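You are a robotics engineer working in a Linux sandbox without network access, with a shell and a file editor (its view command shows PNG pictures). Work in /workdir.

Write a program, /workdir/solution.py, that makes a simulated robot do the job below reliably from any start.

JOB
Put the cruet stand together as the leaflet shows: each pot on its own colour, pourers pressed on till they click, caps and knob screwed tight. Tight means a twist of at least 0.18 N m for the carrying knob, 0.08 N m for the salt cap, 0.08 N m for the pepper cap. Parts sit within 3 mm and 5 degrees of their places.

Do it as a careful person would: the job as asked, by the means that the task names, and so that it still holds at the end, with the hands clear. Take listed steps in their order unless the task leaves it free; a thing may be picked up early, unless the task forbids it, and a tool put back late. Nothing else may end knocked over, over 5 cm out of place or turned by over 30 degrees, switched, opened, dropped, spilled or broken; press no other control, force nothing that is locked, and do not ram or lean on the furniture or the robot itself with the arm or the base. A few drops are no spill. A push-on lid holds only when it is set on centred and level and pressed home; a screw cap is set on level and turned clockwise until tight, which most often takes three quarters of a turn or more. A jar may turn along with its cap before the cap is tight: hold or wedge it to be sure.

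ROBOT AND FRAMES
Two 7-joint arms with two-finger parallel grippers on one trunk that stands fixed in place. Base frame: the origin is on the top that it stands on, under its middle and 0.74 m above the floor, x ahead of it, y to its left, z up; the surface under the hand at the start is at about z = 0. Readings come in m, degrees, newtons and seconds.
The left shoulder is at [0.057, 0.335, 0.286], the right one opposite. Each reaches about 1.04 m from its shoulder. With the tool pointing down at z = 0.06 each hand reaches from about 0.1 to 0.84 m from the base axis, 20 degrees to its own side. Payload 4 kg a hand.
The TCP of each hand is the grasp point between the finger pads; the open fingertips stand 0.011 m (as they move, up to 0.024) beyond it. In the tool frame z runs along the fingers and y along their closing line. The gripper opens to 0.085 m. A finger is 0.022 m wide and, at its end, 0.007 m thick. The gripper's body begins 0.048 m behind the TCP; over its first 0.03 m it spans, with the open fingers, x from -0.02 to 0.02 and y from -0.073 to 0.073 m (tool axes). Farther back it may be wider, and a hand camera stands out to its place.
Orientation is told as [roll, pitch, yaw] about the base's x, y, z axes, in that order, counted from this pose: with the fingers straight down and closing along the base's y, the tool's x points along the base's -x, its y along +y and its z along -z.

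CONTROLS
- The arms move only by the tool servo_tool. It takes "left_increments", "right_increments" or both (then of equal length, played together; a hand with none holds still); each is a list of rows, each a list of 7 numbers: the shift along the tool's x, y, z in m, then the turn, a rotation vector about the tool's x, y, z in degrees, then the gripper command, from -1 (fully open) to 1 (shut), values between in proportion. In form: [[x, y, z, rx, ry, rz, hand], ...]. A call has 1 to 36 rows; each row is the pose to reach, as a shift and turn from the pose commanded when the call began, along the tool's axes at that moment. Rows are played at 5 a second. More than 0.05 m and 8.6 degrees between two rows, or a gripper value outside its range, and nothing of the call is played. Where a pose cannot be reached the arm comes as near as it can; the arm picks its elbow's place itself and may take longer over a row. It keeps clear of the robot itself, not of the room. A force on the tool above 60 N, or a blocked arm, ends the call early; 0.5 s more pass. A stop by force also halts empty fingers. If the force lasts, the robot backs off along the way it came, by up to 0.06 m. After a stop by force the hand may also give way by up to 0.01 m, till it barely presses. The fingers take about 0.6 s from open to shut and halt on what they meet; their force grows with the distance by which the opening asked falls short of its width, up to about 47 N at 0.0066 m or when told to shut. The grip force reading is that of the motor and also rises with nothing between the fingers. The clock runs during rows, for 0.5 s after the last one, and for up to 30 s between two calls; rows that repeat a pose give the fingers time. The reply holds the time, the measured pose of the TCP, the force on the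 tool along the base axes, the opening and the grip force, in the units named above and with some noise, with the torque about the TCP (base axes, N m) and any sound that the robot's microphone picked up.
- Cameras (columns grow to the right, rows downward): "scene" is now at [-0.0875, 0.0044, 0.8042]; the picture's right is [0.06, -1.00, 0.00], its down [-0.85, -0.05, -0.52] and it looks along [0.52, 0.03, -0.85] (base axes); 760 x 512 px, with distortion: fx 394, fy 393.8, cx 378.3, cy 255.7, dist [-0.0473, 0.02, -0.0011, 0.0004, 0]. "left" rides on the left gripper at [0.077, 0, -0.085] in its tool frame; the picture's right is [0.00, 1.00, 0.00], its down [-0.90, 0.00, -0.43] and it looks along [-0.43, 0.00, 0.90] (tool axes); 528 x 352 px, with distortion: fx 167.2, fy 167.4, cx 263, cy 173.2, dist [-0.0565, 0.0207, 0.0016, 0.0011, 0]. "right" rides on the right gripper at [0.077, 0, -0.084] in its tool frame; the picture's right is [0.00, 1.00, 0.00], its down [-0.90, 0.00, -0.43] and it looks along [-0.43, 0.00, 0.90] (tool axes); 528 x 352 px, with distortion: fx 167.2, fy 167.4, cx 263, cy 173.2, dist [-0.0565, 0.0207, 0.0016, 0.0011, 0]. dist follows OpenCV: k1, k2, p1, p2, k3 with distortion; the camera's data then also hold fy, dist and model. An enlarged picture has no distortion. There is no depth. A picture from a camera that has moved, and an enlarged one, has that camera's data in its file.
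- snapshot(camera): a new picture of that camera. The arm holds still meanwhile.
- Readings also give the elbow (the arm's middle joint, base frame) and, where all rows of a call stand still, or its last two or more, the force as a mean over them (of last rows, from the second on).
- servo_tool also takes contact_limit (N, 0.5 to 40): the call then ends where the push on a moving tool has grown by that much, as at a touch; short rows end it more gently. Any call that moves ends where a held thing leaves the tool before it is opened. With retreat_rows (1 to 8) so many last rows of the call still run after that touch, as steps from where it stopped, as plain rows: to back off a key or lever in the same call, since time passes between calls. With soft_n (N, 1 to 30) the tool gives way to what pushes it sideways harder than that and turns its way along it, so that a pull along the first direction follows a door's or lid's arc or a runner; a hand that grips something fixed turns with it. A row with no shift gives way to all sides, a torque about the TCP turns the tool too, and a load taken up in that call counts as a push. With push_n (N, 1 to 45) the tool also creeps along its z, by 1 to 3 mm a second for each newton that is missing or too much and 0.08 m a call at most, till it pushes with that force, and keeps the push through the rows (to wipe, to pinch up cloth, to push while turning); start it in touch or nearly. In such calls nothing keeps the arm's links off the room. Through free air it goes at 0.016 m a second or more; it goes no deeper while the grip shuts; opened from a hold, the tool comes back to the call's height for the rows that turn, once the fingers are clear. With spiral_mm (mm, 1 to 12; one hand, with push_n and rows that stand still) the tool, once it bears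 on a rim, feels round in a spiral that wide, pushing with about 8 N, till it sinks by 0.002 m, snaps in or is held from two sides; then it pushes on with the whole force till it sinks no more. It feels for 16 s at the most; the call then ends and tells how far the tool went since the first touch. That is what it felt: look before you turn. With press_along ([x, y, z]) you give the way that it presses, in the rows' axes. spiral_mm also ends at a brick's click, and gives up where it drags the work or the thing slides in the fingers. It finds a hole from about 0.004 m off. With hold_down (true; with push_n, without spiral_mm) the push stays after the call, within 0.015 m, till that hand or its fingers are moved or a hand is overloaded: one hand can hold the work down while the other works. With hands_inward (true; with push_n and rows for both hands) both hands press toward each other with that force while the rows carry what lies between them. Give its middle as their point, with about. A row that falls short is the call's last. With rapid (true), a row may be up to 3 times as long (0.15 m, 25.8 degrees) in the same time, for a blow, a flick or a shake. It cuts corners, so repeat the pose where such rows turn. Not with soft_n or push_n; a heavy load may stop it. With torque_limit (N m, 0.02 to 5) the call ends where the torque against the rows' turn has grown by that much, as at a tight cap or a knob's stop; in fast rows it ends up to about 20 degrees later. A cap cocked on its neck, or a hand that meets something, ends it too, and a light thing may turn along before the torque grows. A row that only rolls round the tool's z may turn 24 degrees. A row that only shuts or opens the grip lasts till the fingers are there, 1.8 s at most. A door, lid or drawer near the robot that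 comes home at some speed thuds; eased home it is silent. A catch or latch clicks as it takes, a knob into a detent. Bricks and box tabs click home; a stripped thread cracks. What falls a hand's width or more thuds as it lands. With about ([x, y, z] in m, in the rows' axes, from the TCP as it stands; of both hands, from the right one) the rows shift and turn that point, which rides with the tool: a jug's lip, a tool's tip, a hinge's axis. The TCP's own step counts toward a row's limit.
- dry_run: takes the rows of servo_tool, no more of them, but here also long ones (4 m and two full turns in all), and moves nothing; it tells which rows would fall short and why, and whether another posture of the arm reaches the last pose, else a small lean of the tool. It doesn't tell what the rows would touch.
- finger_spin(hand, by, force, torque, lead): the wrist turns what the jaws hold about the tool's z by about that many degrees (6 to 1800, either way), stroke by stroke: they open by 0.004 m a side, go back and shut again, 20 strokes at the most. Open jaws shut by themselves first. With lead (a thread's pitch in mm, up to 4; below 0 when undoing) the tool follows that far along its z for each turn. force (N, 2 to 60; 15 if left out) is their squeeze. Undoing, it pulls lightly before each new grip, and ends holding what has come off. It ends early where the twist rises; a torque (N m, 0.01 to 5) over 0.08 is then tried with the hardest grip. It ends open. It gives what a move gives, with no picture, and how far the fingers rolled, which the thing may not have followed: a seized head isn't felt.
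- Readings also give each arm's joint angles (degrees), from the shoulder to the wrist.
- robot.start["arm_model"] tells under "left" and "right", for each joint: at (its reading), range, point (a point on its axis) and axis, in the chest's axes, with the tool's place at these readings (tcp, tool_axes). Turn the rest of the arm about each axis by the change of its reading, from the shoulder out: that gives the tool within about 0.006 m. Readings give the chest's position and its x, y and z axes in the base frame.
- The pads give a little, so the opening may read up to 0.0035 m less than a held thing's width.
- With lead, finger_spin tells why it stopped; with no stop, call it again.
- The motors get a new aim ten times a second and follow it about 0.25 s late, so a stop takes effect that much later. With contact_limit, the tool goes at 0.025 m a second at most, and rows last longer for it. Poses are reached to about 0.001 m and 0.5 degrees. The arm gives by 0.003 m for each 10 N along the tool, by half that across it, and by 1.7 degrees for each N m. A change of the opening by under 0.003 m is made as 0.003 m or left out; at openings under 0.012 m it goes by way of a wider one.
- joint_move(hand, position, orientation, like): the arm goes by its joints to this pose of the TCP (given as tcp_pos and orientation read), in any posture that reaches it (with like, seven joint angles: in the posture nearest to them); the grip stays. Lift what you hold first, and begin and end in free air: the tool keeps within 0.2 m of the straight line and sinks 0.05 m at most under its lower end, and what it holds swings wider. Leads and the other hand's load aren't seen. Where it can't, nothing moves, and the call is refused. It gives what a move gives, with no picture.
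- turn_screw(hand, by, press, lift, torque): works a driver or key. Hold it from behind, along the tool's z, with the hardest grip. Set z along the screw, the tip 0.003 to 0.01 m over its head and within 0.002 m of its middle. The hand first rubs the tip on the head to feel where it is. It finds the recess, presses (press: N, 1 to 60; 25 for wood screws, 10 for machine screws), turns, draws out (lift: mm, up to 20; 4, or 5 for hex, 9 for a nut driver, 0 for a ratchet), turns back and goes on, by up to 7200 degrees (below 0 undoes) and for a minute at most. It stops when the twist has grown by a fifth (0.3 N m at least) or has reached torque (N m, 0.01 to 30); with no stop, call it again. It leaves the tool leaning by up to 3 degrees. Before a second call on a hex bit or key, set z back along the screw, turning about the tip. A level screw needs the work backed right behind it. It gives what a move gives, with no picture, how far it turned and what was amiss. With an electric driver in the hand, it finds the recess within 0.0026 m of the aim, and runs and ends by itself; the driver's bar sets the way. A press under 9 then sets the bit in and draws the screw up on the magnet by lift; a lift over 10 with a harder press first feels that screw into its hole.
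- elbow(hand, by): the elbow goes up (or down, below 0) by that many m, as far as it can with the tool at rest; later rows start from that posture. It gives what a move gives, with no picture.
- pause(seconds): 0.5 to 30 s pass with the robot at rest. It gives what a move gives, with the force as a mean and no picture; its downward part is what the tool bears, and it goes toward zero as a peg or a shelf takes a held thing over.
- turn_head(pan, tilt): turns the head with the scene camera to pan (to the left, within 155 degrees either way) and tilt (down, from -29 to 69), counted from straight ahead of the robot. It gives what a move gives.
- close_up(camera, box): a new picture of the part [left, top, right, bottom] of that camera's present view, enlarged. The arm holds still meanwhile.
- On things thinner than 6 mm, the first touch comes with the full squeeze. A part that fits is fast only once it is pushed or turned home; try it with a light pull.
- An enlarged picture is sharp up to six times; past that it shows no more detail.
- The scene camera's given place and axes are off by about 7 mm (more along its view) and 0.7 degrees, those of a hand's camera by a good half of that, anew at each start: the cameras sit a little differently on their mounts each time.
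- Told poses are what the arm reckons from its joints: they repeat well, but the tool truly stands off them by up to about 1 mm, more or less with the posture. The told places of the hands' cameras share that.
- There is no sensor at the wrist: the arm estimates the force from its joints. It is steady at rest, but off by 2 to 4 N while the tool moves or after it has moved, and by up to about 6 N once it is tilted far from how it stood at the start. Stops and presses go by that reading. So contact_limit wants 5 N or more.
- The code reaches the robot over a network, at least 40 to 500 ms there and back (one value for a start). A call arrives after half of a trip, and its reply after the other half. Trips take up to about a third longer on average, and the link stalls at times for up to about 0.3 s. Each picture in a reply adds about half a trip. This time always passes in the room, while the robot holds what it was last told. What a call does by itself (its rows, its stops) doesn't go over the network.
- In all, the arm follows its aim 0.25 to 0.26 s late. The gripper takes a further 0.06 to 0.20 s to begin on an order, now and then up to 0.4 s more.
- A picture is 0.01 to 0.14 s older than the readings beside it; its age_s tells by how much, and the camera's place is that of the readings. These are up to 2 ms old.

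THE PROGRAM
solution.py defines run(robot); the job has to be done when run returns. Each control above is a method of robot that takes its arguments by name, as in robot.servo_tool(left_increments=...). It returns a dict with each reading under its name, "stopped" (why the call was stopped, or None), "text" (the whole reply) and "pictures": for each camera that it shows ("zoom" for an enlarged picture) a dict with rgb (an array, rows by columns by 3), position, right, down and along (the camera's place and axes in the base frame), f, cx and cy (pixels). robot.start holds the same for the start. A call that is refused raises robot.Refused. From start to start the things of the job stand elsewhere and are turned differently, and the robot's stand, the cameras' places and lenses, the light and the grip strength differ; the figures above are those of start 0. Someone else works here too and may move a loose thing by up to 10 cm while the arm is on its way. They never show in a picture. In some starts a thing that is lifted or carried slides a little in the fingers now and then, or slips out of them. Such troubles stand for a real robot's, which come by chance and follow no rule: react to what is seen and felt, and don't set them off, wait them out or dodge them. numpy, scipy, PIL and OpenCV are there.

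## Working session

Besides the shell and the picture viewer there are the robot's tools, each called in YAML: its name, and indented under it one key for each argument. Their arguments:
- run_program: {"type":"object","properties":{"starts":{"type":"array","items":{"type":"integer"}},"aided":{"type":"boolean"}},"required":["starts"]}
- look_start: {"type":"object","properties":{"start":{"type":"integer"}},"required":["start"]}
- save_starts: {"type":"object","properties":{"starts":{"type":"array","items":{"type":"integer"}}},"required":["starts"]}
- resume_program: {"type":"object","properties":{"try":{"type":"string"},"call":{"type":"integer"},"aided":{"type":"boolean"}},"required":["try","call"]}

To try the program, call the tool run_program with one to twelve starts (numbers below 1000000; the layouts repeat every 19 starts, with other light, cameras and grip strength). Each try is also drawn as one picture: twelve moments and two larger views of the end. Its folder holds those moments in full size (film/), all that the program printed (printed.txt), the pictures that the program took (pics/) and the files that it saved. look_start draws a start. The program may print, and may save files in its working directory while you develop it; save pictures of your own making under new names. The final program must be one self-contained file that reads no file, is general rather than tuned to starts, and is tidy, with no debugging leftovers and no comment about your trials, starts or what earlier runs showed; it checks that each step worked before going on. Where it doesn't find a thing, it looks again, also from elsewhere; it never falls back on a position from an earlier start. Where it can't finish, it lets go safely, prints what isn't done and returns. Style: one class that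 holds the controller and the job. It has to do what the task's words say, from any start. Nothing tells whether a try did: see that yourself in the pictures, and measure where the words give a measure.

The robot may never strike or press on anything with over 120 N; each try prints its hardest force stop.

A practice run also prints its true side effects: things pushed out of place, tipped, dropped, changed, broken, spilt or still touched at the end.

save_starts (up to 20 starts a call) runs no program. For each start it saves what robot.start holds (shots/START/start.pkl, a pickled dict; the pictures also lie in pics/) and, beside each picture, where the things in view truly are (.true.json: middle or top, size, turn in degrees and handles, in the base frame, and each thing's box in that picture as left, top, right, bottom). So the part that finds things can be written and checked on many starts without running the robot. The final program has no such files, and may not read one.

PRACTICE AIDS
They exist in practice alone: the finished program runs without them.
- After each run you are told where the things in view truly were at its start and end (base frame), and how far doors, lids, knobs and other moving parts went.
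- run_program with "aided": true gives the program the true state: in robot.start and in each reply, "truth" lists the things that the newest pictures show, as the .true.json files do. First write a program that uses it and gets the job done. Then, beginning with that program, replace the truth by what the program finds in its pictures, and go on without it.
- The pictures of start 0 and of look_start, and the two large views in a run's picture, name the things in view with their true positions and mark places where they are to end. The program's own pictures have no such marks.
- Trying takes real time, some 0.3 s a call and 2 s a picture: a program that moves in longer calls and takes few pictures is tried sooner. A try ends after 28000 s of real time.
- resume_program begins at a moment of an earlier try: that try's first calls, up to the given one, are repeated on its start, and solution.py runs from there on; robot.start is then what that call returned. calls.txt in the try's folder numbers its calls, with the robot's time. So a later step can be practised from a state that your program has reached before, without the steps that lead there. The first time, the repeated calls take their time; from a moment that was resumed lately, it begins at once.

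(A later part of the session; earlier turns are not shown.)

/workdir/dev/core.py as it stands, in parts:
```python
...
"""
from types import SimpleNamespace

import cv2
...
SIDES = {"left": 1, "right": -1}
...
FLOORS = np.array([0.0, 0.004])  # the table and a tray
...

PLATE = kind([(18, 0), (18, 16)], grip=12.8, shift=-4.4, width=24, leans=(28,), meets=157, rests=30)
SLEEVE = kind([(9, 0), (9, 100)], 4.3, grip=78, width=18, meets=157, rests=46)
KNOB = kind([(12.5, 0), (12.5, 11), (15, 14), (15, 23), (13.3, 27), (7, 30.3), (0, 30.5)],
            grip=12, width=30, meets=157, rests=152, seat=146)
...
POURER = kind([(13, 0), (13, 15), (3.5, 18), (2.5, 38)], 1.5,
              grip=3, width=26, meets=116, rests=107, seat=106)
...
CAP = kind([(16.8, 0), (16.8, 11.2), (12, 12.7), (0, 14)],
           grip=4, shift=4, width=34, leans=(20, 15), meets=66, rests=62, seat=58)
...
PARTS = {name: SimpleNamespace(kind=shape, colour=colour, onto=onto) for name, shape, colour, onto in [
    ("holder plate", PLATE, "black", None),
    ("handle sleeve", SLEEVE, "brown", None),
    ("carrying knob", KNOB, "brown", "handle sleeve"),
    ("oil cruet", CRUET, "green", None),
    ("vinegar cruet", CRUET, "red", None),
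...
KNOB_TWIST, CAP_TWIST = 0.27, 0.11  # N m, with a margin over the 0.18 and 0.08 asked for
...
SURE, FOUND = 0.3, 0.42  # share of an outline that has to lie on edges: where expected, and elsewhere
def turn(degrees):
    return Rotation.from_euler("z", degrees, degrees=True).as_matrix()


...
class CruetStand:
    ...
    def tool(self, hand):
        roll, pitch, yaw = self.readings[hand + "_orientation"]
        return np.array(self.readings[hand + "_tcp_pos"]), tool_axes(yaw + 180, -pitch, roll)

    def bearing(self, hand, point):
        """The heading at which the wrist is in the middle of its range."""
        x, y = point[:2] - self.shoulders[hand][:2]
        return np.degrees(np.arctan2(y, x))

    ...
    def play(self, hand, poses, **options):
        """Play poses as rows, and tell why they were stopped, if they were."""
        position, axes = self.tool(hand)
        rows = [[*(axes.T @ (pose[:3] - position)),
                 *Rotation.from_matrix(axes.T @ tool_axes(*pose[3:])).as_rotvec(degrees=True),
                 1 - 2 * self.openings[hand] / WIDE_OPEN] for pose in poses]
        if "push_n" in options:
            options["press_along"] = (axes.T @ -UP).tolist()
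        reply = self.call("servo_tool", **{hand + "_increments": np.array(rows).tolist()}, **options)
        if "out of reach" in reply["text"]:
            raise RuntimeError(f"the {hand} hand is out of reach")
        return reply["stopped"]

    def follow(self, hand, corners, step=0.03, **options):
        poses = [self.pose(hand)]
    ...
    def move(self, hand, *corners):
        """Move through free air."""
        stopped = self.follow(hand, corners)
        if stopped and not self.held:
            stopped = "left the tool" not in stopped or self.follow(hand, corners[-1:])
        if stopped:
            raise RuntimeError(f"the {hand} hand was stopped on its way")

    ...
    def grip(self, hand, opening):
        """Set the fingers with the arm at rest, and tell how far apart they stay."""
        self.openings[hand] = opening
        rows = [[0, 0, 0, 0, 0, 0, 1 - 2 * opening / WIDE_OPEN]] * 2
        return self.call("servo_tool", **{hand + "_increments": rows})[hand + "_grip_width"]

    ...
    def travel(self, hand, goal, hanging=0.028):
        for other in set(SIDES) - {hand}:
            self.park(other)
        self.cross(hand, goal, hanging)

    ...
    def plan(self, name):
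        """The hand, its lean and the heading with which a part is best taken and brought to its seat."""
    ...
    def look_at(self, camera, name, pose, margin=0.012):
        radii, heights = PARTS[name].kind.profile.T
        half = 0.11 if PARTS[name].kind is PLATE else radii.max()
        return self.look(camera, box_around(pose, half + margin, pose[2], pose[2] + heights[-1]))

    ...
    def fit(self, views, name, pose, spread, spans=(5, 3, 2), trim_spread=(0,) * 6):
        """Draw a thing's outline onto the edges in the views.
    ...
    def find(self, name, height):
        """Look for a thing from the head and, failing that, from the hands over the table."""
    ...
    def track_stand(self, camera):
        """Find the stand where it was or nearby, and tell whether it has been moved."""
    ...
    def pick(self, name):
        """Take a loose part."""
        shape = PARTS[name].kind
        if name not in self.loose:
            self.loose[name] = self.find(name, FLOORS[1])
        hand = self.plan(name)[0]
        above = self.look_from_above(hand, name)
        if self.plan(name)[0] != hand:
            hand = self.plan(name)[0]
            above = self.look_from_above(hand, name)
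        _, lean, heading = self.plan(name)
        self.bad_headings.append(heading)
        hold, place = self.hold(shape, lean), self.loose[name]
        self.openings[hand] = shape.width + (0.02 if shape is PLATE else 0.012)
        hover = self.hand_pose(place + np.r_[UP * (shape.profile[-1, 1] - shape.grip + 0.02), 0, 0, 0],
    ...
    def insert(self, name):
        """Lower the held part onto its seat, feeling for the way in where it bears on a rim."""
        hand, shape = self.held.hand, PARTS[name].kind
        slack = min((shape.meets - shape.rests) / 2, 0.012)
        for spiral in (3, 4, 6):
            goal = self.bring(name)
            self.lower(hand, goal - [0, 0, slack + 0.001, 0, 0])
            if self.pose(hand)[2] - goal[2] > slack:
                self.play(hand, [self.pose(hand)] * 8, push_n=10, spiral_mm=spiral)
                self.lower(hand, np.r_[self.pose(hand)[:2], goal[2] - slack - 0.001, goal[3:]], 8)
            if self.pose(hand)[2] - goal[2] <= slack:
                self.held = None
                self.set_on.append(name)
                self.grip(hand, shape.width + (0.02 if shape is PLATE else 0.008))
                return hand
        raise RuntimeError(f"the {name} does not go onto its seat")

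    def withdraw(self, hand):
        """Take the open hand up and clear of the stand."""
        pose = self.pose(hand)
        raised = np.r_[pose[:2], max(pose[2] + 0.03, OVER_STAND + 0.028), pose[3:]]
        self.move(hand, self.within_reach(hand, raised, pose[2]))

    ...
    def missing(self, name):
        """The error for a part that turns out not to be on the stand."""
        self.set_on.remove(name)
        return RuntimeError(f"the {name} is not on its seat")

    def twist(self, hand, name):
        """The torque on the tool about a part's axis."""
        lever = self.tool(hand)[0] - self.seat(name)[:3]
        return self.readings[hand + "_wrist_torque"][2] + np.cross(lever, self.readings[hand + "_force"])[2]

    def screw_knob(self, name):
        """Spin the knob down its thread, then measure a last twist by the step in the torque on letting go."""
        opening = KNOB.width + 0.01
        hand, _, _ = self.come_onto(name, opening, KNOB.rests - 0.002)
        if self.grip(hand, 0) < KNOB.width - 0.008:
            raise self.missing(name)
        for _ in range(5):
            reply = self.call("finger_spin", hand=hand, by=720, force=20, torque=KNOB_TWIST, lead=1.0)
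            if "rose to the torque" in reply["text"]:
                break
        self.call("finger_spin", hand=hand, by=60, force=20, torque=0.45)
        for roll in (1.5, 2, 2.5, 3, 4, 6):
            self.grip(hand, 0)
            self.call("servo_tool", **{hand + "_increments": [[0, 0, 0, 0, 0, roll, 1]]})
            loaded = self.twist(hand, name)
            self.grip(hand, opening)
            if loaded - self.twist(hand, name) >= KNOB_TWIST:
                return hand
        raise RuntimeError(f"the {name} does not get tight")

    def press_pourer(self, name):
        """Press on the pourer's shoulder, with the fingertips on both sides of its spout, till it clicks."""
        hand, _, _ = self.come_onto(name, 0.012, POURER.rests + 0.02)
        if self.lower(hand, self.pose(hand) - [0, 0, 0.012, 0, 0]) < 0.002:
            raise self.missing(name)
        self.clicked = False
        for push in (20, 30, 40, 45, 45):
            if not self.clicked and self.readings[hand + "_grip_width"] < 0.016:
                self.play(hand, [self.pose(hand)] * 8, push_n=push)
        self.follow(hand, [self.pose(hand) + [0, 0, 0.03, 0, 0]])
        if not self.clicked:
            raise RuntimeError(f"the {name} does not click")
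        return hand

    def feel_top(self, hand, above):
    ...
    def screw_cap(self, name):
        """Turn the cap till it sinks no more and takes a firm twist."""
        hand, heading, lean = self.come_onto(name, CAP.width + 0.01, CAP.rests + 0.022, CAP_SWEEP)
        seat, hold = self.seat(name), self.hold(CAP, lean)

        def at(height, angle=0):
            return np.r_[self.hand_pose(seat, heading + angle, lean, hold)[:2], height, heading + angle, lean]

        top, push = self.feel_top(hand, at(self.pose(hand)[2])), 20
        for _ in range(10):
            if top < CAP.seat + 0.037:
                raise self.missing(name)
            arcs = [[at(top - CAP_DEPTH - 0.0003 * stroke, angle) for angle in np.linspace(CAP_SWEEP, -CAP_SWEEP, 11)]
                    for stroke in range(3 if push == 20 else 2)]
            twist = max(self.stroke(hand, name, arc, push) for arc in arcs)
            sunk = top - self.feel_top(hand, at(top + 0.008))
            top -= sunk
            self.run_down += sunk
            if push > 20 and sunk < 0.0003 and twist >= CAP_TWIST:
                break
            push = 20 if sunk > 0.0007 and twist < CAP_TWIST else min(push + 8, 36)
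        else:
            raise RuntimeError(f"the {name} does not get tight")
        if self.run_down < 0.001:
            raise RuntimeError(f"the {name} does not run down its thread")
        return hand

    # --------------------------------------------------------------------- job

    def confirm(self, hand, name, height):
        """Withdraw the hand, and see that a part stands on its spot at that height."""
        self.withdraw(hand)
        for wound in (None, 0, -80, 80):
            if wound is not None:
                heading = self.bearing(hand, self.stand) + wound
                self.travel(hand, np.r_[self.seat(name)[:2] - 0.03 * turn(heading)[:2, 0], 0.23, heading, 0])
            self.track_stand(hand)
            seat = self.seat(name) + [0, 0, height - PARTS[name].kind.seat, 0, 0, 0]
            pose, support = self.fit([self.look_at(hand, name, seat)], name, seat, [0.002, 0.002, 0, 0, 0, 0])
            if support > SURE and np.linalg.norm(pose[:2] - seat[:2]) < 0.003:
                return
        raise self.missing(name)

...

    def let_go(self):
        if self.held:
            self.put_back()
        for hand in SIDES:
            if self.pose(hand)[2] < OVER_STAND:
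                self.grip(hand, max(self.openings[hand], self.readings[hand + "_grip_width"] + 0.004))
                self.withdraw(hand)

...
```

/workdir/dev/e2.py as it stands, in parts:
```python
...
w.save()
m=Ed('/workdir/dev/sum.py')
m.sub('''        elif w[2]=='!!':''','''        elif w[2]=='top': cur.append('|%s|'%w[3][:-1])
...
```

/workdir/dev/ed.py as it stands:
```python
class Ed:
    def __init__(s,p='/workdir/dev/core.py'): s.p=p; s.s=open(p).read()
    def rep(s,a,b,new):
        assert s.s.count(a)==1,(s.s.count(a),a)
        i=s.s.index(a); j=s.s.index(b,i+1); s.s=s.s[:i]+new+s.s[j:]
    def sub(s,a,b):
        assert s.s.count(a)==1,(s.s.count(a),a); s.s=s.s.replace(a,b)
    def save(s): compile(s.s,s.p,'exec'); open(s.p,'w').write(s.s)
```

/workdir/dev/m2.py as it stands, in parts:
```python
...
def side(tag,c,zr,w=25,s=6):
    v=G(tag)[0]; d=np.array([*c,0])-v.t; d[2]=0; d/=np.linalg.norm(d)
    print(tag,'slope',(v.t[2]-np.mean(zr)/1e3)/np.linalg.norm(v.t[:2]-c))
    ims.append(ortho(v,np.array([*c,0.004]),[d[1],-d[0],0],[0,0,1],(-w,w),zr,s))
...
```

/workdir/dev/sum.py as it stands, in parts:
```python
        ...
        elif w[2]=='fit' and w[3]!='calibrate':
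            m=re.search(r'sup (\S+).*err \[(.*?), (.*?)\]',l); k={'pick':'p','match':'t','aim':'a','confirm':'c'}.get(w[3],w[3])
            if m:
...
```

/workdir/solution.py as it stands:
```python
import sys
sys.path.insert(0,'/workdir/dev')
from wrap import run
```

```bash
cd /workdir/dev; cp core.py core_027.py; cat > e4.py <<'EOF'
from ed import Ed
e=Ed()
e.sub("grip=12.8, shift=-4.4","grip=10.3, shift=-5.5")
e.sub('''            raise RuntimeError(f"the {hand} hand is out of reach")
''','''            raise RuntimeError(f"the {hand} hand is out of reach")
        if self.held and "left the tool" in (reply["stopped"] or ""):
            raise RuntimeError(f"the {self.held.name} has slipped out of the fingers")
''')
e.sub('''        if stopped and not self.held:
            stopped = "left the tool" not in stopped or self.follow(hand, corners[-1:])
''','''        if stopped and "left the tool" in stopped:  # empty fingers that spring back count as that too
            stopped = self.follow(hand, corners[-1:])
''')
e.sub('''        if name not in self.loose:
            self.loose[name] = self.find(name, FLOORS[1])
        hand = self.plan(name)[0]
''','''        hand = self.plan(name)[0]
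''')
e.sub('''                self.grip(hand, shape.width + (0.02 if shape is PLATE else 0.008))
                return hand
''','''                self.grip(hand, shape.width + (0.02 if shape is PLATE else 0.008))
                if shape is PLATE:
                    self.move(hand, self.pose(hand) - np.r_[0.05 * self.tool(hand)[1][:, 2], 0, 0])
                return self.withdraw(hand)
''')
e.sub("for roll in (1.5, 2, 2.5, 3, 4, 6):","for roll in (1, 1.3, 1.6, 2, 2.5, 3, 4, 6):")
e.sub('''            if loaded - self.twist(hand, name) >= KNOB_TWIST:
                return hand
''','''            if loaded - self.twist(hand, name) >= KNOB_TWIST:
                return
''')
e.sub('''            raise RuntimeError(f"the {name} does not click")
        return hand
''','''            raise RuntimeError(f"the {name} does not click")
''')
e.sub('''            raise RuntimeError(f"the {name} does not run down its thread")
        return hand
''','''            raise RuntimeError(f"the {name} does not run down its thread")
''')
e.rep('''    def confirm(self, hand, name, height):''','''    def let_go(self):''','''    def on_seat(self, name):
        """Whether a part is seen on its seat, from where the nearer hand is or from some other side."""
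        hand = min(SIDES, key=lambda side: np.linalg.norm((self.pose(side) - self.stand[:5])[:2]))
        self.withdraw(hand)
        for wound in (None, 0, -80, 80):
            if wound is not None:
                heading = self.bearing(hand, self.stand) + wound
                self.travel(hand, np.r_[self.seat(name)[:2] - 0.03 * turn(heading)[:2, 0], 0.23, heading, 0])
            with suppress(RuntimeError):
                self.track_stand(hand)
                seat = self.seat(name)
                pose, support = self.fit([self.look_at(hand, name, seat)], name, seat, [0.002, 0.002, 0, 0, 0, 0])
                if support > SURE and np.linalg.norm(pose[:2] - seat[:2]) < 0.003:
                    return True
        return False

    def locate(self, name):
        """Look for a part about the table and, failing that, on its seat, onto which it may have dropped."""
        try:
            self.loose[name] = self.find(name, FLOORS[1])
        except RuntimeError:
            self.set_on.append(name)
            if not self.on_seat(name):
                self.set_on.remove(name)
                raise

    def mount(self, name):
        """Bring a part to its seat, unless it is there, and make it fast."""
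        if name not in self.set_on and name not in self.loose:
            self.locate(name)
        if name not in self.set_on:
            self.pick(name)
            self.insert(name)
        for shape, fasten in ((KNOB, self.screw_knob), (POURER, self.press_pourer), (CAP, self.screw_cap)):
            if PARTS[name].kind is shape:
                fasten(name)
        if not self.on_seat(name):
            raise self.missing(name)

''')
e.sub("from types import SimpleNamespace\n","from contextlib import suppress\nfrom types import SimpleNamespace\n")
e.save()
m=Ed('/workdir/dev/sum.py'); m.sub("'confirm':'c'","'confirm':'c','on_seat':'c'"); m.sub("[1:])),","[1:])),") if False else None; m.save()
EOF
python e4.py; cp core.py ../solution.py; python -m pyflakes core.py 2>&1 | head; awk 'length>120' core.py | wc -l
```

```text
python3.13: No module named pyflakes
2
```

run_program:
  starts: [24,26]

```text
start 24: the program ran to its end; ended at 1761 s after 750 calls; force stops 0; side effects: none; picture: runs/028_start24/film.png
truly, at the start (base frame, m): cruet stand foot middle [0.482, -0.041, 0.079], turned 88.0 degrees; holder plate middle [0.437, -0.29, 0.012], turned 90.0 degrees; handle sleeve middle [0.4, 0.307, 0.054], turned 88.0 degrees; oil cruet middle [0.553, -0.352, 0.059], turned 90.0 degrees; vinegar cruet middle [0.553, -0.228, 0.059], turned 90.0 degrees; salt shaker middle [0.464, 0.164, 0.034], turned 88.0 degrees; pepper shaker middle [0.455, 0.225, 0.034], turned -174.0 degrees; piri-piri bottle middle [0.394, 0.167, 0.047], turned 88.0 degrees; toothpick pot middle [0.397, 0.237, 0.041], turned 88.0 degrees; carrying knob middle [0.524, 0.308, 0.019], turned 111.0 degrees; oil pourer middle [0.613, -0.318, 0.023], turned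 90.0 degrees; vinegar pourer middle [0.613, -0.262, 0.023], turned 90.0 degrees; salt cap middle [0.539, 0.161, 0.011], turned 88.0 degrees; pepper cap middle [0.542, 0.231, 0.011], turned 88.0 degrees; shaker tray middle [0.502, 0.233, 0.013], turned 88.0 degrees; cruet stand leaflet middle [0.211, -0.033, 0.133], turned 84.0 degrees
truly, at the end (base frame, m): cruet stand foot middle [0.48, -0.039, 0.079], turned 88.0 degrees; holder plate middle [0.48, -0.039, 0.038], turned 89.0 degrees; handle sleeve middle [0.479, -0.039, 0.096], turned 52.0 degrees; oil cruet middle [0.448, -0.084, 0.061], turned 136.0 degrees; vinegar cruet middle [0.449, 0.008, 0.061], turned -180.0 degrees; salt shaker middle [0.515, -0.067, 0.036], turned 23.0 degrees; pepper shaker middle [0.518, -0.012, 0.036], turned 4.0 degrees; piri-piri bottle middle [0.515, -0.12, 0.049], turned 59.0 degrees; toothpick pot middle [0.519, 0.04, 0.043], turned 174.0 degrees; carrying knob middle [0.48, -0.039, 0.161], turned 112.0 degrees; oil pourer middle [0.448, -0.084, 0.125], turned -176.0 degrees; vinegar pourer middle [0.449, 0.008, 0.125], turned -178.0 degrees; salt cap middle [0.515, -0.067, 0.065], turned 74.0 degrees; pepper cap middle [0.518, -0.012, 0.065], turned -97.0 degrees; cruet tray middle [0.505, -0.29, 0.006], turned 90.0 degrees; shaker tray middle [0.502, 0.233, 0.013], turned 88.0 degrees
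holder plate: in place
handle sleeve: in place
carrying knob: in place
oil cruet: in place
vinegar cruet: in place
the oil pourer is not where it was: trying again
oil pourer: in place
vinegar pourer: in place
salt shaker: in place
pepper shaker: in place
salt cap: in place
pepper cap: in place
piri-piri bottle: in place
toothpick pot: in place
the cruet stand is complete

start 26: the program ran to its end; ended at 1788 s after 733 calls; force stops 0; side effects: none; picture: runs/028_start26/film.png
truly, at the start (base frame, m): cruet stand foot middle [0.5, -0.03, 0.079], turned 82.0 degrees; holder plate middle [0.437, -0.29, 0.012], turned 90.0 degrees; handle sleeve middle [0.4, 0.3, 0.054], turned 90.0 degrees; oil cruet middle [0.553, -0.352, 0.059], turned 90.0 degrees; vinegar cruet middle [0.553, -0.228, 0.059], turned 90.0 degrees; salt shaker middle [0.47, 0.16, 0.034], turned 90.0 degrees; pepper shaker middle [0.472, 0.277, 0.034], turned 1.0 degrees; piri-piri bottle middle [0.4, 0.16, 0.047], turned 90.0 degrees; toothpick pot middle [0.4, 0.23, 0.041], turned 90.0 degrees; carrying knob middle [0.528, 0.289, 0.019], turned 47.0 degrees; oil pourer middle [0.613, -0.318, 0.023], turned 90.0 degrees; vinegar pourer middle [0.613, -0.262, 0.023], turned 90.0 degrees; salt cap middle [0.545, 0.16, 0.011], turned 90.0 degrees; pepper cap middle [0.545, 0.23, 0.011], turned 90.0 degrees; cruet stand leaflet middle [0.2, -0.004, 0.133], turned 101.0 degrees; cruet tray middle [0.505, -0.29, 0.006], turned 90.0 degrees
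truly, at the end (base frame, m): cruet stand foot middle [0.501, -0.03, 0.079], turned 82.0 degrees; holder plate middle [0.501, -0.03, 0.038], turned 82.0 degrees; handle sleeve middle [0.5, -0.029, 0.096], turned 56.0 degrees; oil cruet middle [0.463, -0.071, 0.061], turned 131.0 degrees; vinegar cruet middle [0.476, 0.021, 0.061], turned 174.0 degrees; salt shaker middle [0.533, -0.061, 0.036], turned -162.0 degrees; pepper shaker middle [0.541, -0.008, 0.036], turned 34.0 degrees; piri-piri bottle middle [0.526, -0.113, 0.049], turned 59.0 degrees; toothpick pot middle [0.547, 0.044, 0.043], turned 162.0 degrees; carrying knob middle [0.501, -0.03, 0.161], turned 3.0 degrees; oil pourer middle [0.463, -0.071, 0.125], turned 102.0 degrees; vinegar pourer middle [0.476, 0.021, 0.125], turned 178.0 degrees; salt cap middle [0.533, -0.061, 0.065], turned -111.0 degrees; pepper cap middle [0.541, -0.008, 0.065], turned 128.0 degrees; cruet tray middle [0.505, -0.29, 0.006], turned 90.0 degrees; shaker tray middle [0.505, 0.23, 0.013], turned 90.0 degrees
holder plate: in place
handle sleeve: in place
carrying knob: in place
oil cruet: in place
vinegar cruet: in place
oil pourer: in place
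vinegar pourer: in place
salt shaker: in place
pepper shaker: in place
salt cap: in place
pepper cap: in place
piri-piri bottle: in place
toothpick pot: in place
the cruet stand is complete
```

View /workdir/runs/028_start24/film.png

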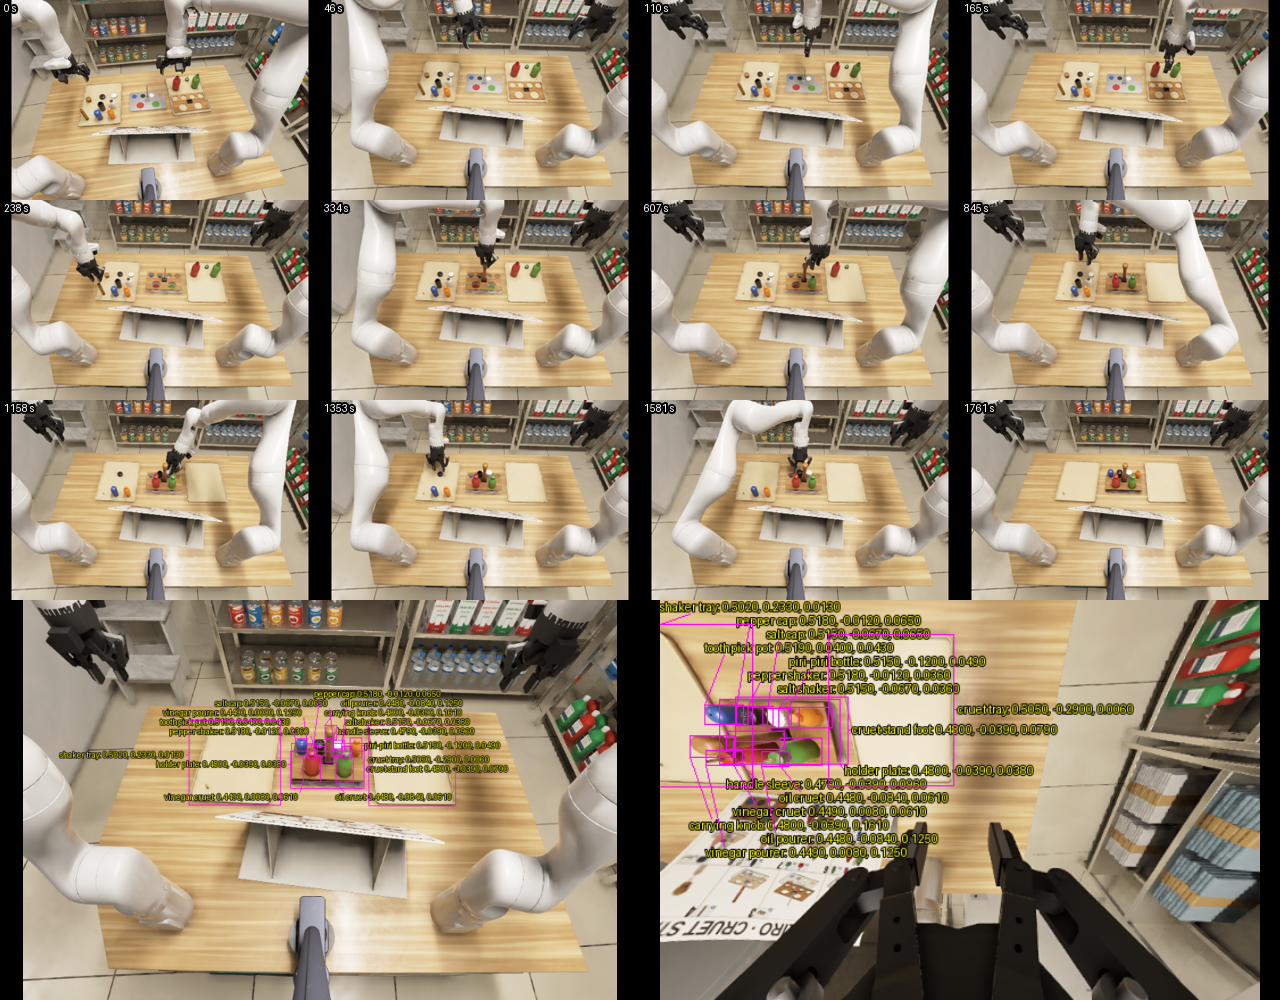

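```bash
cd /workdir; ls runs/028_start24 runs/028_start24/film; ls runs/028_start24/pics | tail -4; du -sh runs; df -h /workdir | tail -1
```

```text
runs/028_start24:
calls.txt
film
film.png
pics
printed.txt
solution.py

runs/028_start24/film:
00_0s.png
01_46s.png
02_110s.png
03_165s.png
04_238s.png
05_334s.png
06_607s.png
07_845s.png
08_1158s.png
09_1353s.png
10_1581s.png
11_1761s.png
802_zoom.json
802_zoom.png
803_zoom.json
803_zoom.png
2.8G	runs
/dev/vda        252G  4.3G   77G   6% /
```

```bash
cd /workdir; cmp solution.py dev/core.py && echo same; wc -l dev/core.py; sed -n 1,420p dev/core.py
```

```text
same
1225 dev/core.py
"""Put the cruet stand together, step by step as its leaflet shows.

Parts are found by matching their outlines to the edges in a picture, and are
seated by touch.  A hand's pose is [x, y, z, heading, lean]: the heading is the
direction in which its camera stands out, and the lean tips the hand that way.
A thing's pose is [x, y, z, roll, pitch, yaw] of the middle of its underside.
Lengths are in metres, except in the tables, which are in millimetres.
"""
from contextlib import suppress
from types import SimpleNamespace

import cv2
import numpy as np
from scipy.ndimage import maximum_filter
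from scipy.optimize import least_squares
from scipy.spatial.transform import Rotation

MM = 1e-3
UP = np.array([0.0, 0.0, 1.0])
SIDES = {"left": 1, "right": -1}
WIDE_OPEN = 0.085
UPPER_ARM, FOREARM, WRIST = 0.4208, 0.3143, 0.3095
LONGEST, MOST_BENT = 0.722, 114  # from shoulder to wrist, and degrees at the wrist
GIVE = 0.00055  # how far the arm sinks, for each newton, when a push is over
ON_THE_TABLE = np.array([1, 1, 0, 0, 0, 1])  # what such a thing keeps of a pose
FLOORS = np.array([0.0, 0.004])  # the table and a tray
WORK_MIDDLE, WORK_REACH = np.array([0.45, 0.02, 0.004]), 0.48
OVER_PARTS, OVER_STAND, PARKED = 0.13, 0.188, 0.36  # heights that clear them


def kind(profile, bore=0, grip=0, shift=0, width=0, leans=(0,), meets=0, rests=0, seat=None):
    """An upright round thing.

    profile: (radius, height) from the bottom up; bore: radius of its mouth.
    grip, shift, width: height of the fingertips on it, its offset along the
    pads, and its width there.  meets, rests, seat: height of its underside
    where it first meets the stand, when it is set on, and when it is fast.
    """
    return SimpleNamespace(
        profile=np.array(profile) * MM, bore=bore * MM, grip=grip * MM, shift=shift * MM,
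        width=width * MM, leans=leans, meets=meets * MM, rests=rests * MM,
        seat=(rests if seat is None else seat) * MM)


PLATE = kind([(18, 0), (18, 16)], grip=10.3, shift=-5.5, width=24, leans=(28,), meets=157, rests=30)
SLEEVE = kind([(9, 0), (9, 100)], 4.3, grip=78, width=18, meets=157, rests=46)
KNOB = kind([(12.5, 0), (12.5, 11), (15, 14), (15, 23), (13.3, 27), (7, 30.3), (0, 30.5)],
            grip=12, width=30, meets=157, rests=152, seat=146)
CRUET = kind([(24, 0), (24, 66), (20.5, 78), (15.5, 86), (12.3, 94), (12.3, 100), (7.8, 100),
              (7.8, 110)], 5.8, grip=92, width=24.5, meets=34, rests=6)
POURER = kind([(13, 0), (13, 15), (3.5, 18), (2.5, 38)], 1.5,
              grip=3, width=26, meets=116, rests=107, seat=106)
SHAKER = kind([(17, 0), (17, 51.5), (12, 51.5), (12, 60)], 10,
              grip=39, width=34, leans=(20, 15), meets=34, rests=6)
CAP = kind([(16.8, 0), (16.8, 11.2), (12, 12.7), (0, 14)],
           grip=4, shift=4, width=34, leans=(20, 15), meets=66, rests=62, seat=58)
BOTTLE = kind([(17, 0), (17, 56), (14.5, 62), (7.3, 70), (7.3, 86)],
              grip=42, width=34, leans=(0, 15), meets=34, rests=6)
POT = kind([(17, 0), (17, 60), (15, 66), (11, 70.5), (0, 73)], 2,
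           grip=42, width=34, leans=(0, 15), meets=34, rests=6)
POST = kind([(3, 52), (3, 157)])
PEDESTAL = kind([(16, 6), (16, 30), (11, 30), (11, 46), (3, 46), (3, 157)])
SLAB = kind([(26, 0), (26, 34)])
RIM = kind([(1000, 0), (1000, 12)])  # all that lies beyond a tray's rim

# The coloured spots of the foot: place, radius, and radius of the plate's hole over it.
SPOTS = {"green": (-46, 32, 21.8, 24.5), "red": (46, 32, 21.8, 24.5),
         "orange": (-79, -36, 14.8, 17.5), "white": (-27, -36, 14.8, 17.5),
         "black": (27, -36, 14.8, 17.5), "blue": (79, -36, 14.8, 17.5)}

# Ranges of hue, saturation, and brightness against the surroundings.
COLOURS = {"green": ((48, 150), (0.3, 1), (0, 1.3)), "red": ((-25, 22), (0.45, 1), (0, 1.3)),
           "orange": ((15, 42), (0.6, 1), (0, 1.3)), "blue": ((195, 260), (0.25, 1), (0, 1.3)),
           "brown": ((15, 45), (0.38, 0.8), (0, 0.95)), "white": ((-60, 300), (0, 0.42), (0.62, 9)),
           "black": ((-60, 300), (0, 0.55), (0, 0.6))}

# The parts in the leaflet's order: kind, colour, and the part that it goes onto.
PARTS = {name: SimpleNamespace(kind=shape, colour=colour, onto=onto) for name, shape, colour, onto in [
    ("holder plate", PLATE, "black", None),
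    ("handle sleeve", SLEEVE, "brown", None),
    ("carrying knob", KNOB, "brown", "handle sleeve"),
    ("oil cruet", CRUET, "green", None),
    ("vinegar cruet", CRUET, "red", None),
    ("oil pourer", POURER, "green", "oil cruet"),
    ("vinegar pourer", POURER, "red", "vinegar cruet"),
    ("salt shaker", SHAKER, "white", None),
    ("pepper shaker", SHAKER, "black", None),
    ("salt cap", CAP, "white", "salt shaker"),
    ("pepper cap", CAP, "black", "pepper shaker"),
    ("piri-piri bottle", BOTTLE, "orange", None),
    ("toothpick pot", POT, "blue", None)]}
ON_THE_POST = ("holder plate", "handle sleeve", "carrying knob")

KNOB_TWIST, CAP_TWIST = 0.27, 0.11  # N m, with a margin over the 0.18 and 0.08 asked for
CAP_SWEEP = 35  # degrees to either side that the hand turns a cap beside the handle
CAP_DEPTH = 0.01  # from where the shut fingertips meet a cap down to where they grip it
TRIM_SPREAD = np.array([0.005] * 3 + [0.01] * 3)  # how far a camera may sit off its told pose
LOOSE_FIT = [0.006, 0.006, 0.006, 1, 1, 3]  # how far that may seem to shift and turn a thing
FINEST = 0.0003  # how true to its outline a part is
SURE, FOUND = 0.3, 0.42  # share of an outline that has to lie on edges: where expected, and elsewhere


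def turn(degrees):
    return Rotation.from_euler("z", degrees, degrees=True).as_matrix()


def unit(vectors):
    return vectors / np.maximum(np.linalg.norm(vectors, axis=-1, keepdims=True), 1e-12)


def nearest_angle(angle, near):
    return near + (angle - near + 180) % 360 - 180


def tool_axes(heading, lean, roll=0):
    rotation = Rotation.from_euler("xyz", [roll, -lean, heading - 180], degrees=True)
    return rotation.as_matrix() * [-1, 1, -1]


def fingertip(opening):
    """How far the fingertips stand beyond the TCP."""
    return np.interp(opening, [0, 0.02, 0.035, 0.05, 0.06, 0.07, 0.085],
                     [0.024, 0.0236, 0.0225, 0.0205, 0.0185, 0.016, 0.011])


def hand_boxes(opening):
    """Boxes round the fingers, the gripper and its camera: two corners each, in the tool frame."""
    y, z = opening / 2 / MM, fingertip(opening) / MM
    finger = np.array([[(-11, y, z - 38), (11, y + 7, z)],
                       [(-9, y + 7, z - 44), (9, y + 14, z - 6)],
                       [(-15, y, z - 66), (15, y + 35, z - 42)],
                       [(-19, 0, -88), (19, 68, z - 66)]])
    body = [[(-38, -16, -160), (38, 16, -92)], [(-28, -28, -160), (28, 28, -90)],
            [(-16, -38, -160), (16, 38, -88)], [(-54, -17, -124), (-28, 17, -84)],
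            [(38, -12, -128), (66, 12, -104)], [(64, -22, -116), (92, 22, -81)]]
    return np.sort(np.vstack([finger, finger * [1, -1, 1], body]), axis=1) * MM


def ring(x, y, z, radius, gap=0.003):
    """A level circle as an outline: rows of a point and the tangent there."""
    angle = np.linspace(0, 2 * np.pi, max(8, int(2 * np.pi * radius / gap)), endpoint=False)
    cos, sin = np.cos(angle), np.sin(angle)
    return np.c_[x + radius * cos, y + radius * sin, z + 0 * cos, -sin, cos, 0 * cos]


def box_around(middle, half, low, high):
    return np.array([[middle[0] + i * half, middle[1] + j * half, z]
                     for i in (-1, 1) for j in (-1, 1) for z in (low, high)])


def placed(pose, outline):
    """The points and tangents of an outline with its thing at that pose."""
    axes = Rotation.from_euler("xyz", pose[3:6], degrees=True).as_matrix()
    return pose[:3] + outline[:, :3] @ axes.T, outline[:, 3:] @ axes.T


def foot_marks(gap=0.003):
    return np.vstack([ring(x * MM, y * MM, 0.006, r * MM, gap) for x, y, r, _ in SPOTS.values()])


def plate_marks():
    """The upper edges of the plate and its holes, with the wood to the left of each."""
    marks = [ring(x * MM, y * MM, 0.004, r * MM) * [1, 1, 1, -1, -1, 1] for x, y, _, r in SPOTS.values()]
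    for side, (half, away) in enumerate([(0.092, 0.063), (0.051, 0.104)] * 2):
        edge = np.array([[t, -away, 0.004, 1, 0, 0] for t in np.arange(-half, half, 0.003)])
        marks.append(np.hstack(placed(np.array([0, 0, 0, 0, 0, 90 * side]), edge)))
    return np.vstack(marks)


def behind(points, eye, shape, margin):
    """Which points a round thing at the origin hides from the eye."""
    radii, heights = shape.profile.T
    levels = np.r_[np.arange(heights[0], heights[-1], 0.002), heights[1:] - 1e-6]
    radii = np.interp(levels, heights + 1e-9 * np.arange(len(heights)), radii) + margin
    share = (levels - points[:, 2:]) / (eye[2] - points[:, 2:])
    crossing = points[:, None, :2] + share[..., None] * (eye - points)[:, None, :2]
    return ((share > 1e-4) & (share < 1) & (np.linalg.norm(crossing, axis=2) < radii)).any(1)


def surface(shape, gap):
    """Radius, height and outward normal at even steps along a profile, smoothed over gentle bends."""
    steps = np.diff(shape.profile, axis=0)
    slope = np.arctan2(steps[:, 1], steps[:, 0])
    bend = np.diff(np.r_[0, slope, np.pi])
    curved = np.r_[0, steps[:, 0] != 0, 0]
    gentle = np.where(np.abs(bend) > 0.7, 0, bend) / np.maximum(curved[1:] + curved[:-1], 1)
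    run = np.r_[0, np.cumsum(np.linalg.norm(steps, axis=1))]
    along = np.arange(gap / 2, run[-1], gap)
    i = np.searchsorted(run, along) - 1
    share = (along - run[i]) / np.diff(run)[i]
    angle = slope[i] + curved[i + 1] * (gentle[i + 1] * share - gentle[i] * (1 - share))
    radius, height = (shape.profile[i] + share[:, None] * steps[i]).T
    return radius, height, np.sin(angle), -np.cos(angle), shape.profile[np.abs(bend) > 0.7]


def round_outline(shape, eye, gap=0.002):
    """The rims and the silhouette that a round thing at the origin shows to the eye."""
    radius, height, outward, upward, rims = surface(shape, 0.0001)
    lines = [ring(0, 0, z, r, gap) for r, z in [*rims, (shape.bore, shape.profile[-1, 1])] if r > 0]
    grazing = (radius - upward * (eye[2] - height) / outward) / max(np.hypot(*eye[:2]), 1e-6)
    swing = np.arccos(grazing.clip(-1, 1))
    on = (np.abs(grazing[1:]) < 1) | (np.diff(swing) != 0)
    on &= np.hypot(np.diff(outward), np.diff(upward)) < 0.3
    run = np.r_[0, np.cumsum(on * np.hypot(radius[1:] * np.diff(swing), 0.0001 * np.hypot(*unit(eye)[:2])))]
    radius, height, outward, upward, swing = (np.interp(np.arange(gap / 2, run[-1], gap), run, values)
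                                              for values in (radius, height, outward, upward, swing))
    for side in (-1, 1):
        angle = np.arctan2(eye[1], eye[0]) + side * swing
        spoke = np.c_[np.cos(angle), np.sin(angle)]
        points, normals = np.c_[radius[:, None] * spoke, height], np.c_[outward[:, None] * spoke, upward]
        lines.append(np.c_[points, unit(np.cross(normals, eye - points))])
    outline = np.vstack(lines)
    return outline[~behind(outline[:, :3], eye, shape, -0.0004)]


def grain(image, faint=4.0):
    """The direction of the edge at each pixel as a doubled angle, fading where the edge is faint."""
    gx, gy = (cv2.Sobel(image, -1, *axis, scale=1 / 8) for axis in ((1, 0), (0, 1)))
    xx, yy, xy = (gx * gx).sum(2), (gy * gy).sum(2), (gx * gy).sum(2)
    return np.dstack([xx - yy, 2 * xy]) / (xx + yy + faint ** 2)[..., None]


def doubled(directions):
    x, y = directions[..., 0], directions[..., 1]
    return np.stack([x * x - y * y, 2 * x * y], -1)


def sample(image, pixels):
    return cv2.remap(image, pixels.astype(np.float32), None, cv2.INTER_LINEAR)


class CruetStand:
    """Drives the robot and does the job.  A step that goes wrong raises RuntimeError."""

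    def __init__(self, robot):
        self.robot = robot
        self.readings = dict(robot.start)
        self.lenses = dict(robot.start["pictures"])
        self.trims = {camera: np.zeros(6) for camera in self.lenses}
        self.openings = dict.fromkeys(SIDES, WIDE_OPEN)
        self.shoulders, self.mounts = {}, {}
        for hand in SIDES:
            self.shoulders[hand] = np.add(robot.start["arm_model"][hand]["point"][1],
                                          robot.start["chest position"])
            position, axes = self.tool(hand)
            eye, eye_axes = self.told_camera(self.lenses[hand])
            self.mounts[hand] = axes.T @ (eye - position), axes.T @ eye_axes
        self.clicked = False
        self.stand = None  # pose of the foot
        self.loose = {}  # poses of the parts that lie about
        self.held = None  # the part in a hand, and how it sits there
        self.set_on = []  # parts on the stand
        self.done = []  # those of them that are fast and checked
        self.rims = []  # near the present part
        self.run_down = 0  # how far the present cap has sunk
        self.bad_headings = []  # from which the present part was not seen or not reached

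    # ------------------------------------------------------------------ moving

    def call(self, control, **arguments):
        try:
            reply = getattr(self.robot, control)(**arguments)
        except self.robot.Refused as refusal:
            raise RuntimeError(f"{control} was refused: {refusal}") from refusal
        self.readings.update(reply)
        self.clicked |= any(line.startswith("heard") and ("snap" in line or "click" in line)
                            for line in reply["text"].splitlines())
        return reply

    def tool(self, hand):
        roll, pitch, yaw = self.readings[hand + "_orientation"]
        return np.array(self.readings[hand + "_tcp_pos"]), tool_axes(yaw + 180, -pitch, roll)

    def bearing(self, hand, point):
        """The heading at which the wrist is in the middle of its range."""
        x, y = point[:2] - self.shoulders[hand][:2]
        return np.degrees(np.arctan2(y, x))

    def pose(self, hand):
        position = self.tool(hand)[0]
        _, pitch, yaw = self.readings[hand + "_orientation"]
        wound = self.bearing(hand, position) - SIDES[hand] * self.readings[hand + "_joint angles"][6]
        return np.r_[position, nearest_angle(yaw + 180, wound), -pitch]

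    def play(self, hand, poses, **options):
        """Play poses as rows, and tell why they were stopped, if they were."""
        position, axes = self.tool(hand)
        rows = [[*(axes.T @ (pose[:3] - position)),
                 *Rotation.from_matrix(axes.T @ tool_axes(*pose[3:])).as_rotvec(degrees=True),
                 1 - 2 * self.openings[hand] / WIDE_OPEN] for pose in poses]
        if "push_n" in options:
            options["press_along"] = (axes.T @ -UP).tolist()
        reply = self.call("servo_tool", **{hand + "_increments": np.array(rows).tolist()}, **options)
        if "out of reach" in reply["text"]:
            raise RuntimeError(f"the {hand} hand is out of reach")
        if self.held and "left the tool" in (reply["stopped"] or ""):
            raise RuntimeError(f"the {self.held.name} has slipped out of the fingers")
        return reply["stopped"]

    def follow(self, hand, corners, step=0.03, **options):
        poses = [self.pose(hand)]
        for corner in corners:
            way = corner - poses[-1]
            count = int(max(np.linalg.norm(way[:3]) / step, np.linalg.norm(way[3:]) / 7.5)) + 1
            poses += list(np.linspace(poses[-1], corner, count + 1)[1:])
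        poses = poses[1:] + poses[-1:]
        for first in range(0, len(poses), 22):
            stopped = self.play(hand, poses[first:first + 22], **options)
            if stopped:
                return stopped
        return None

    def move(self, hand, *corners):
        """Move through free air."""
        stopped = self.follow(hand, corners)
        if stopped and "left the tool" in stopped:  # empty fingers that spring back count as that too
            stopped = self.follow(hand, corners[-1:])
        if stopped:
            raise RuntimeError(f"the {hand} hand was stopped on its way")

    def lower(self, hand, goal, limit=6):
        """Go to the goal gently, till something bears the hand; tell how far above it that was."""
        while True:
            before = self.pose(hand)[2]
            stopped = self.follow(hand, [goal], step=0.004, contact_limit=limit)
            if not stopped or before - self.pose(hand)[2] < 0.0015:
                return self.pose(hand)[2] - goal[2]

    def grip(self, hand, opening):
        """Set the fingers with the arm at rest, and tell how far apart they stay."""
        self.openings[hand] = opening
        rows = [[0, 0, 0, 0, 0, 0, 1 - 2 * opening / WIDE_OPEN]] * 2
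        return self.call("servo_tool", **{hand + "_increments": rows})[hand + "_grip_width"]

    def reaches(self, hand, pose):
        span, bent = self.stretch(hand, pose)
        return span < LONGEST + 0.005 and bent < MOST_BENT

    def within_reach(self, hand, pose, lowest):
        """The pose, lowered and then drawn in as far as it takes to reach it."""
        pose = pose.copy()
        for _ in range(150):
            if self.reaches(hand, pose):
                return pose
            if pose[2] - 0.003 > lowest:
                pose[2] -= 0.003
            else:
                pose[:2] -= 0.003 * unit(pose[:2] - self.shoulders[hand][:2])
        raise RuntimeError(f"the {hand} hand does not reach there")

    def aloft(self, hand, pose, hanging):
        """The pose, brought within reach at a height where what hangs under the TCP clears everything."""
        low = self.within_reach(hand, pose, OVER_PARTS + hanging)
        if self.stand is None or np.linalg.norm(low[:2] - self.stand[:2]) > 0.14:
            return low
        return self.within_reach(hand, pose, OVER_STAND + hanging)

    def cross(self, hand, goal, hanging):
        """Go up, across and down."""
        start = self.pose(hand)
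        across = np.linspace(start, goal, int(np.linalg.norm(goal[:2] - start[:2]) / 0.028) + 2)
        across[:, 2] = max(start[2], goal[2], OVER_STAND + hanging)
        across = [self.aloft(hand, pose, hanging) for pose in across]
        rise = self.within_reach(hand, np.r_[start[:2], across[0][2], start[3:]], start[2])
        self.move(hand, rise, *across, self.within_reach(hand, goal, min(goal[2], across[-1][2])))

    def park(self, hand):
        """Bring the hand to its own side, out of the way and out of the scene camera's view."""
        goal = np.array([0.45, 0.42 * SIDES[hand], PARKED, 0, 0])
        if np.linalg.norm(self.pose(hand)[:3] - goal[:3]) > 0.02:
            self.cross(hand, goal, 0.028)

    def travel(self, hand, goal, hanging=0.028):
        for other in set(SIDES) - {hand}:
            self.park(other)
        self.cross(hand, goal, hanging)

    def take_posture(self):
        """Bring both arms to the side, elbows up and wrists in the middle of their range."""
        for hand in SIDES:
            self.move(hand, self.pose(hand) * [1, 1, 0, 1, 1] + [0, 0, PARKED + 0.02, 0, 0])
        for hand, side in SIDES.items():
            self.call("joint_move", hand=hand, position=[0.45, 0.42 * side, PARKED + 0.015],
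                      orientation=[0, 0, 180], like=[-25, 15, -15, 80, 5, 85, 10])

    # ---------------------------------------------------------------- planning

    def seat(self, name):
        """The pose that a part has on the stand."""
        part = PARTS[name]
        x, y = (0, 0) if name in ON_THE_POST else SPOTS[part.colour][:2]
        return self.stand + np.r_[turn(self.stand[5]) @ [x * MM, y * MM, part.kind.seat], 0, 0, 0]

    def things(self, without=None):
        """Kind and place of everything that is known to stand about."""
        poses = {**self.loose, **{name: self.seat(name) for name in self.set_on}}
        found = [(PARTS[name].kind, pose[:3]) for name, pose in poses.items() if name != without]
        return found + ([(PEDESTAL, self.stand[:3])] if without != "post" else [])

    @staticmethod
    def hold(shape, lean):
        """Where the underside of a part is in the tool frame when it is held as meant."""
        tips = np.array([shape.shift, 0, fingertip(shape.width)])
        return tips - tool_axes(0, lean).T @ UP * shape.grip

    @staticmethod
    def hand_pose(place, heading, lean, hold):
        return np.r_[place[:3] - tool_axes(heading, lean) @ hold, heading, lean]

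    def stretch(self, hand, pose):
        """How far the wrist is from the shoulder at that pose, and how much it is bent."""
        along = tool_axes(*pose[3:])[:, 2]
        line = pose[:3] - WRIST * along - self.shoulders[hand]
        span = np.linalg.norm(line)
        droop = np.arccos(np.clip((FOREARM ** 2 + span ** 2 - UPPER_ARM ** 2) / (2 * FOREARM * span), -1, 1))
        slope = np.arcsin(line[2] / span) - droop
        return span, np.degrees(np.arccos(np.r_[np.cos(slope) * unit(line[:2]), np.sin(slope)] @ along))

    def strain(self, hand, pose):
        """Grows past 1 as a pose comes to the end of what the arm can do."""
```

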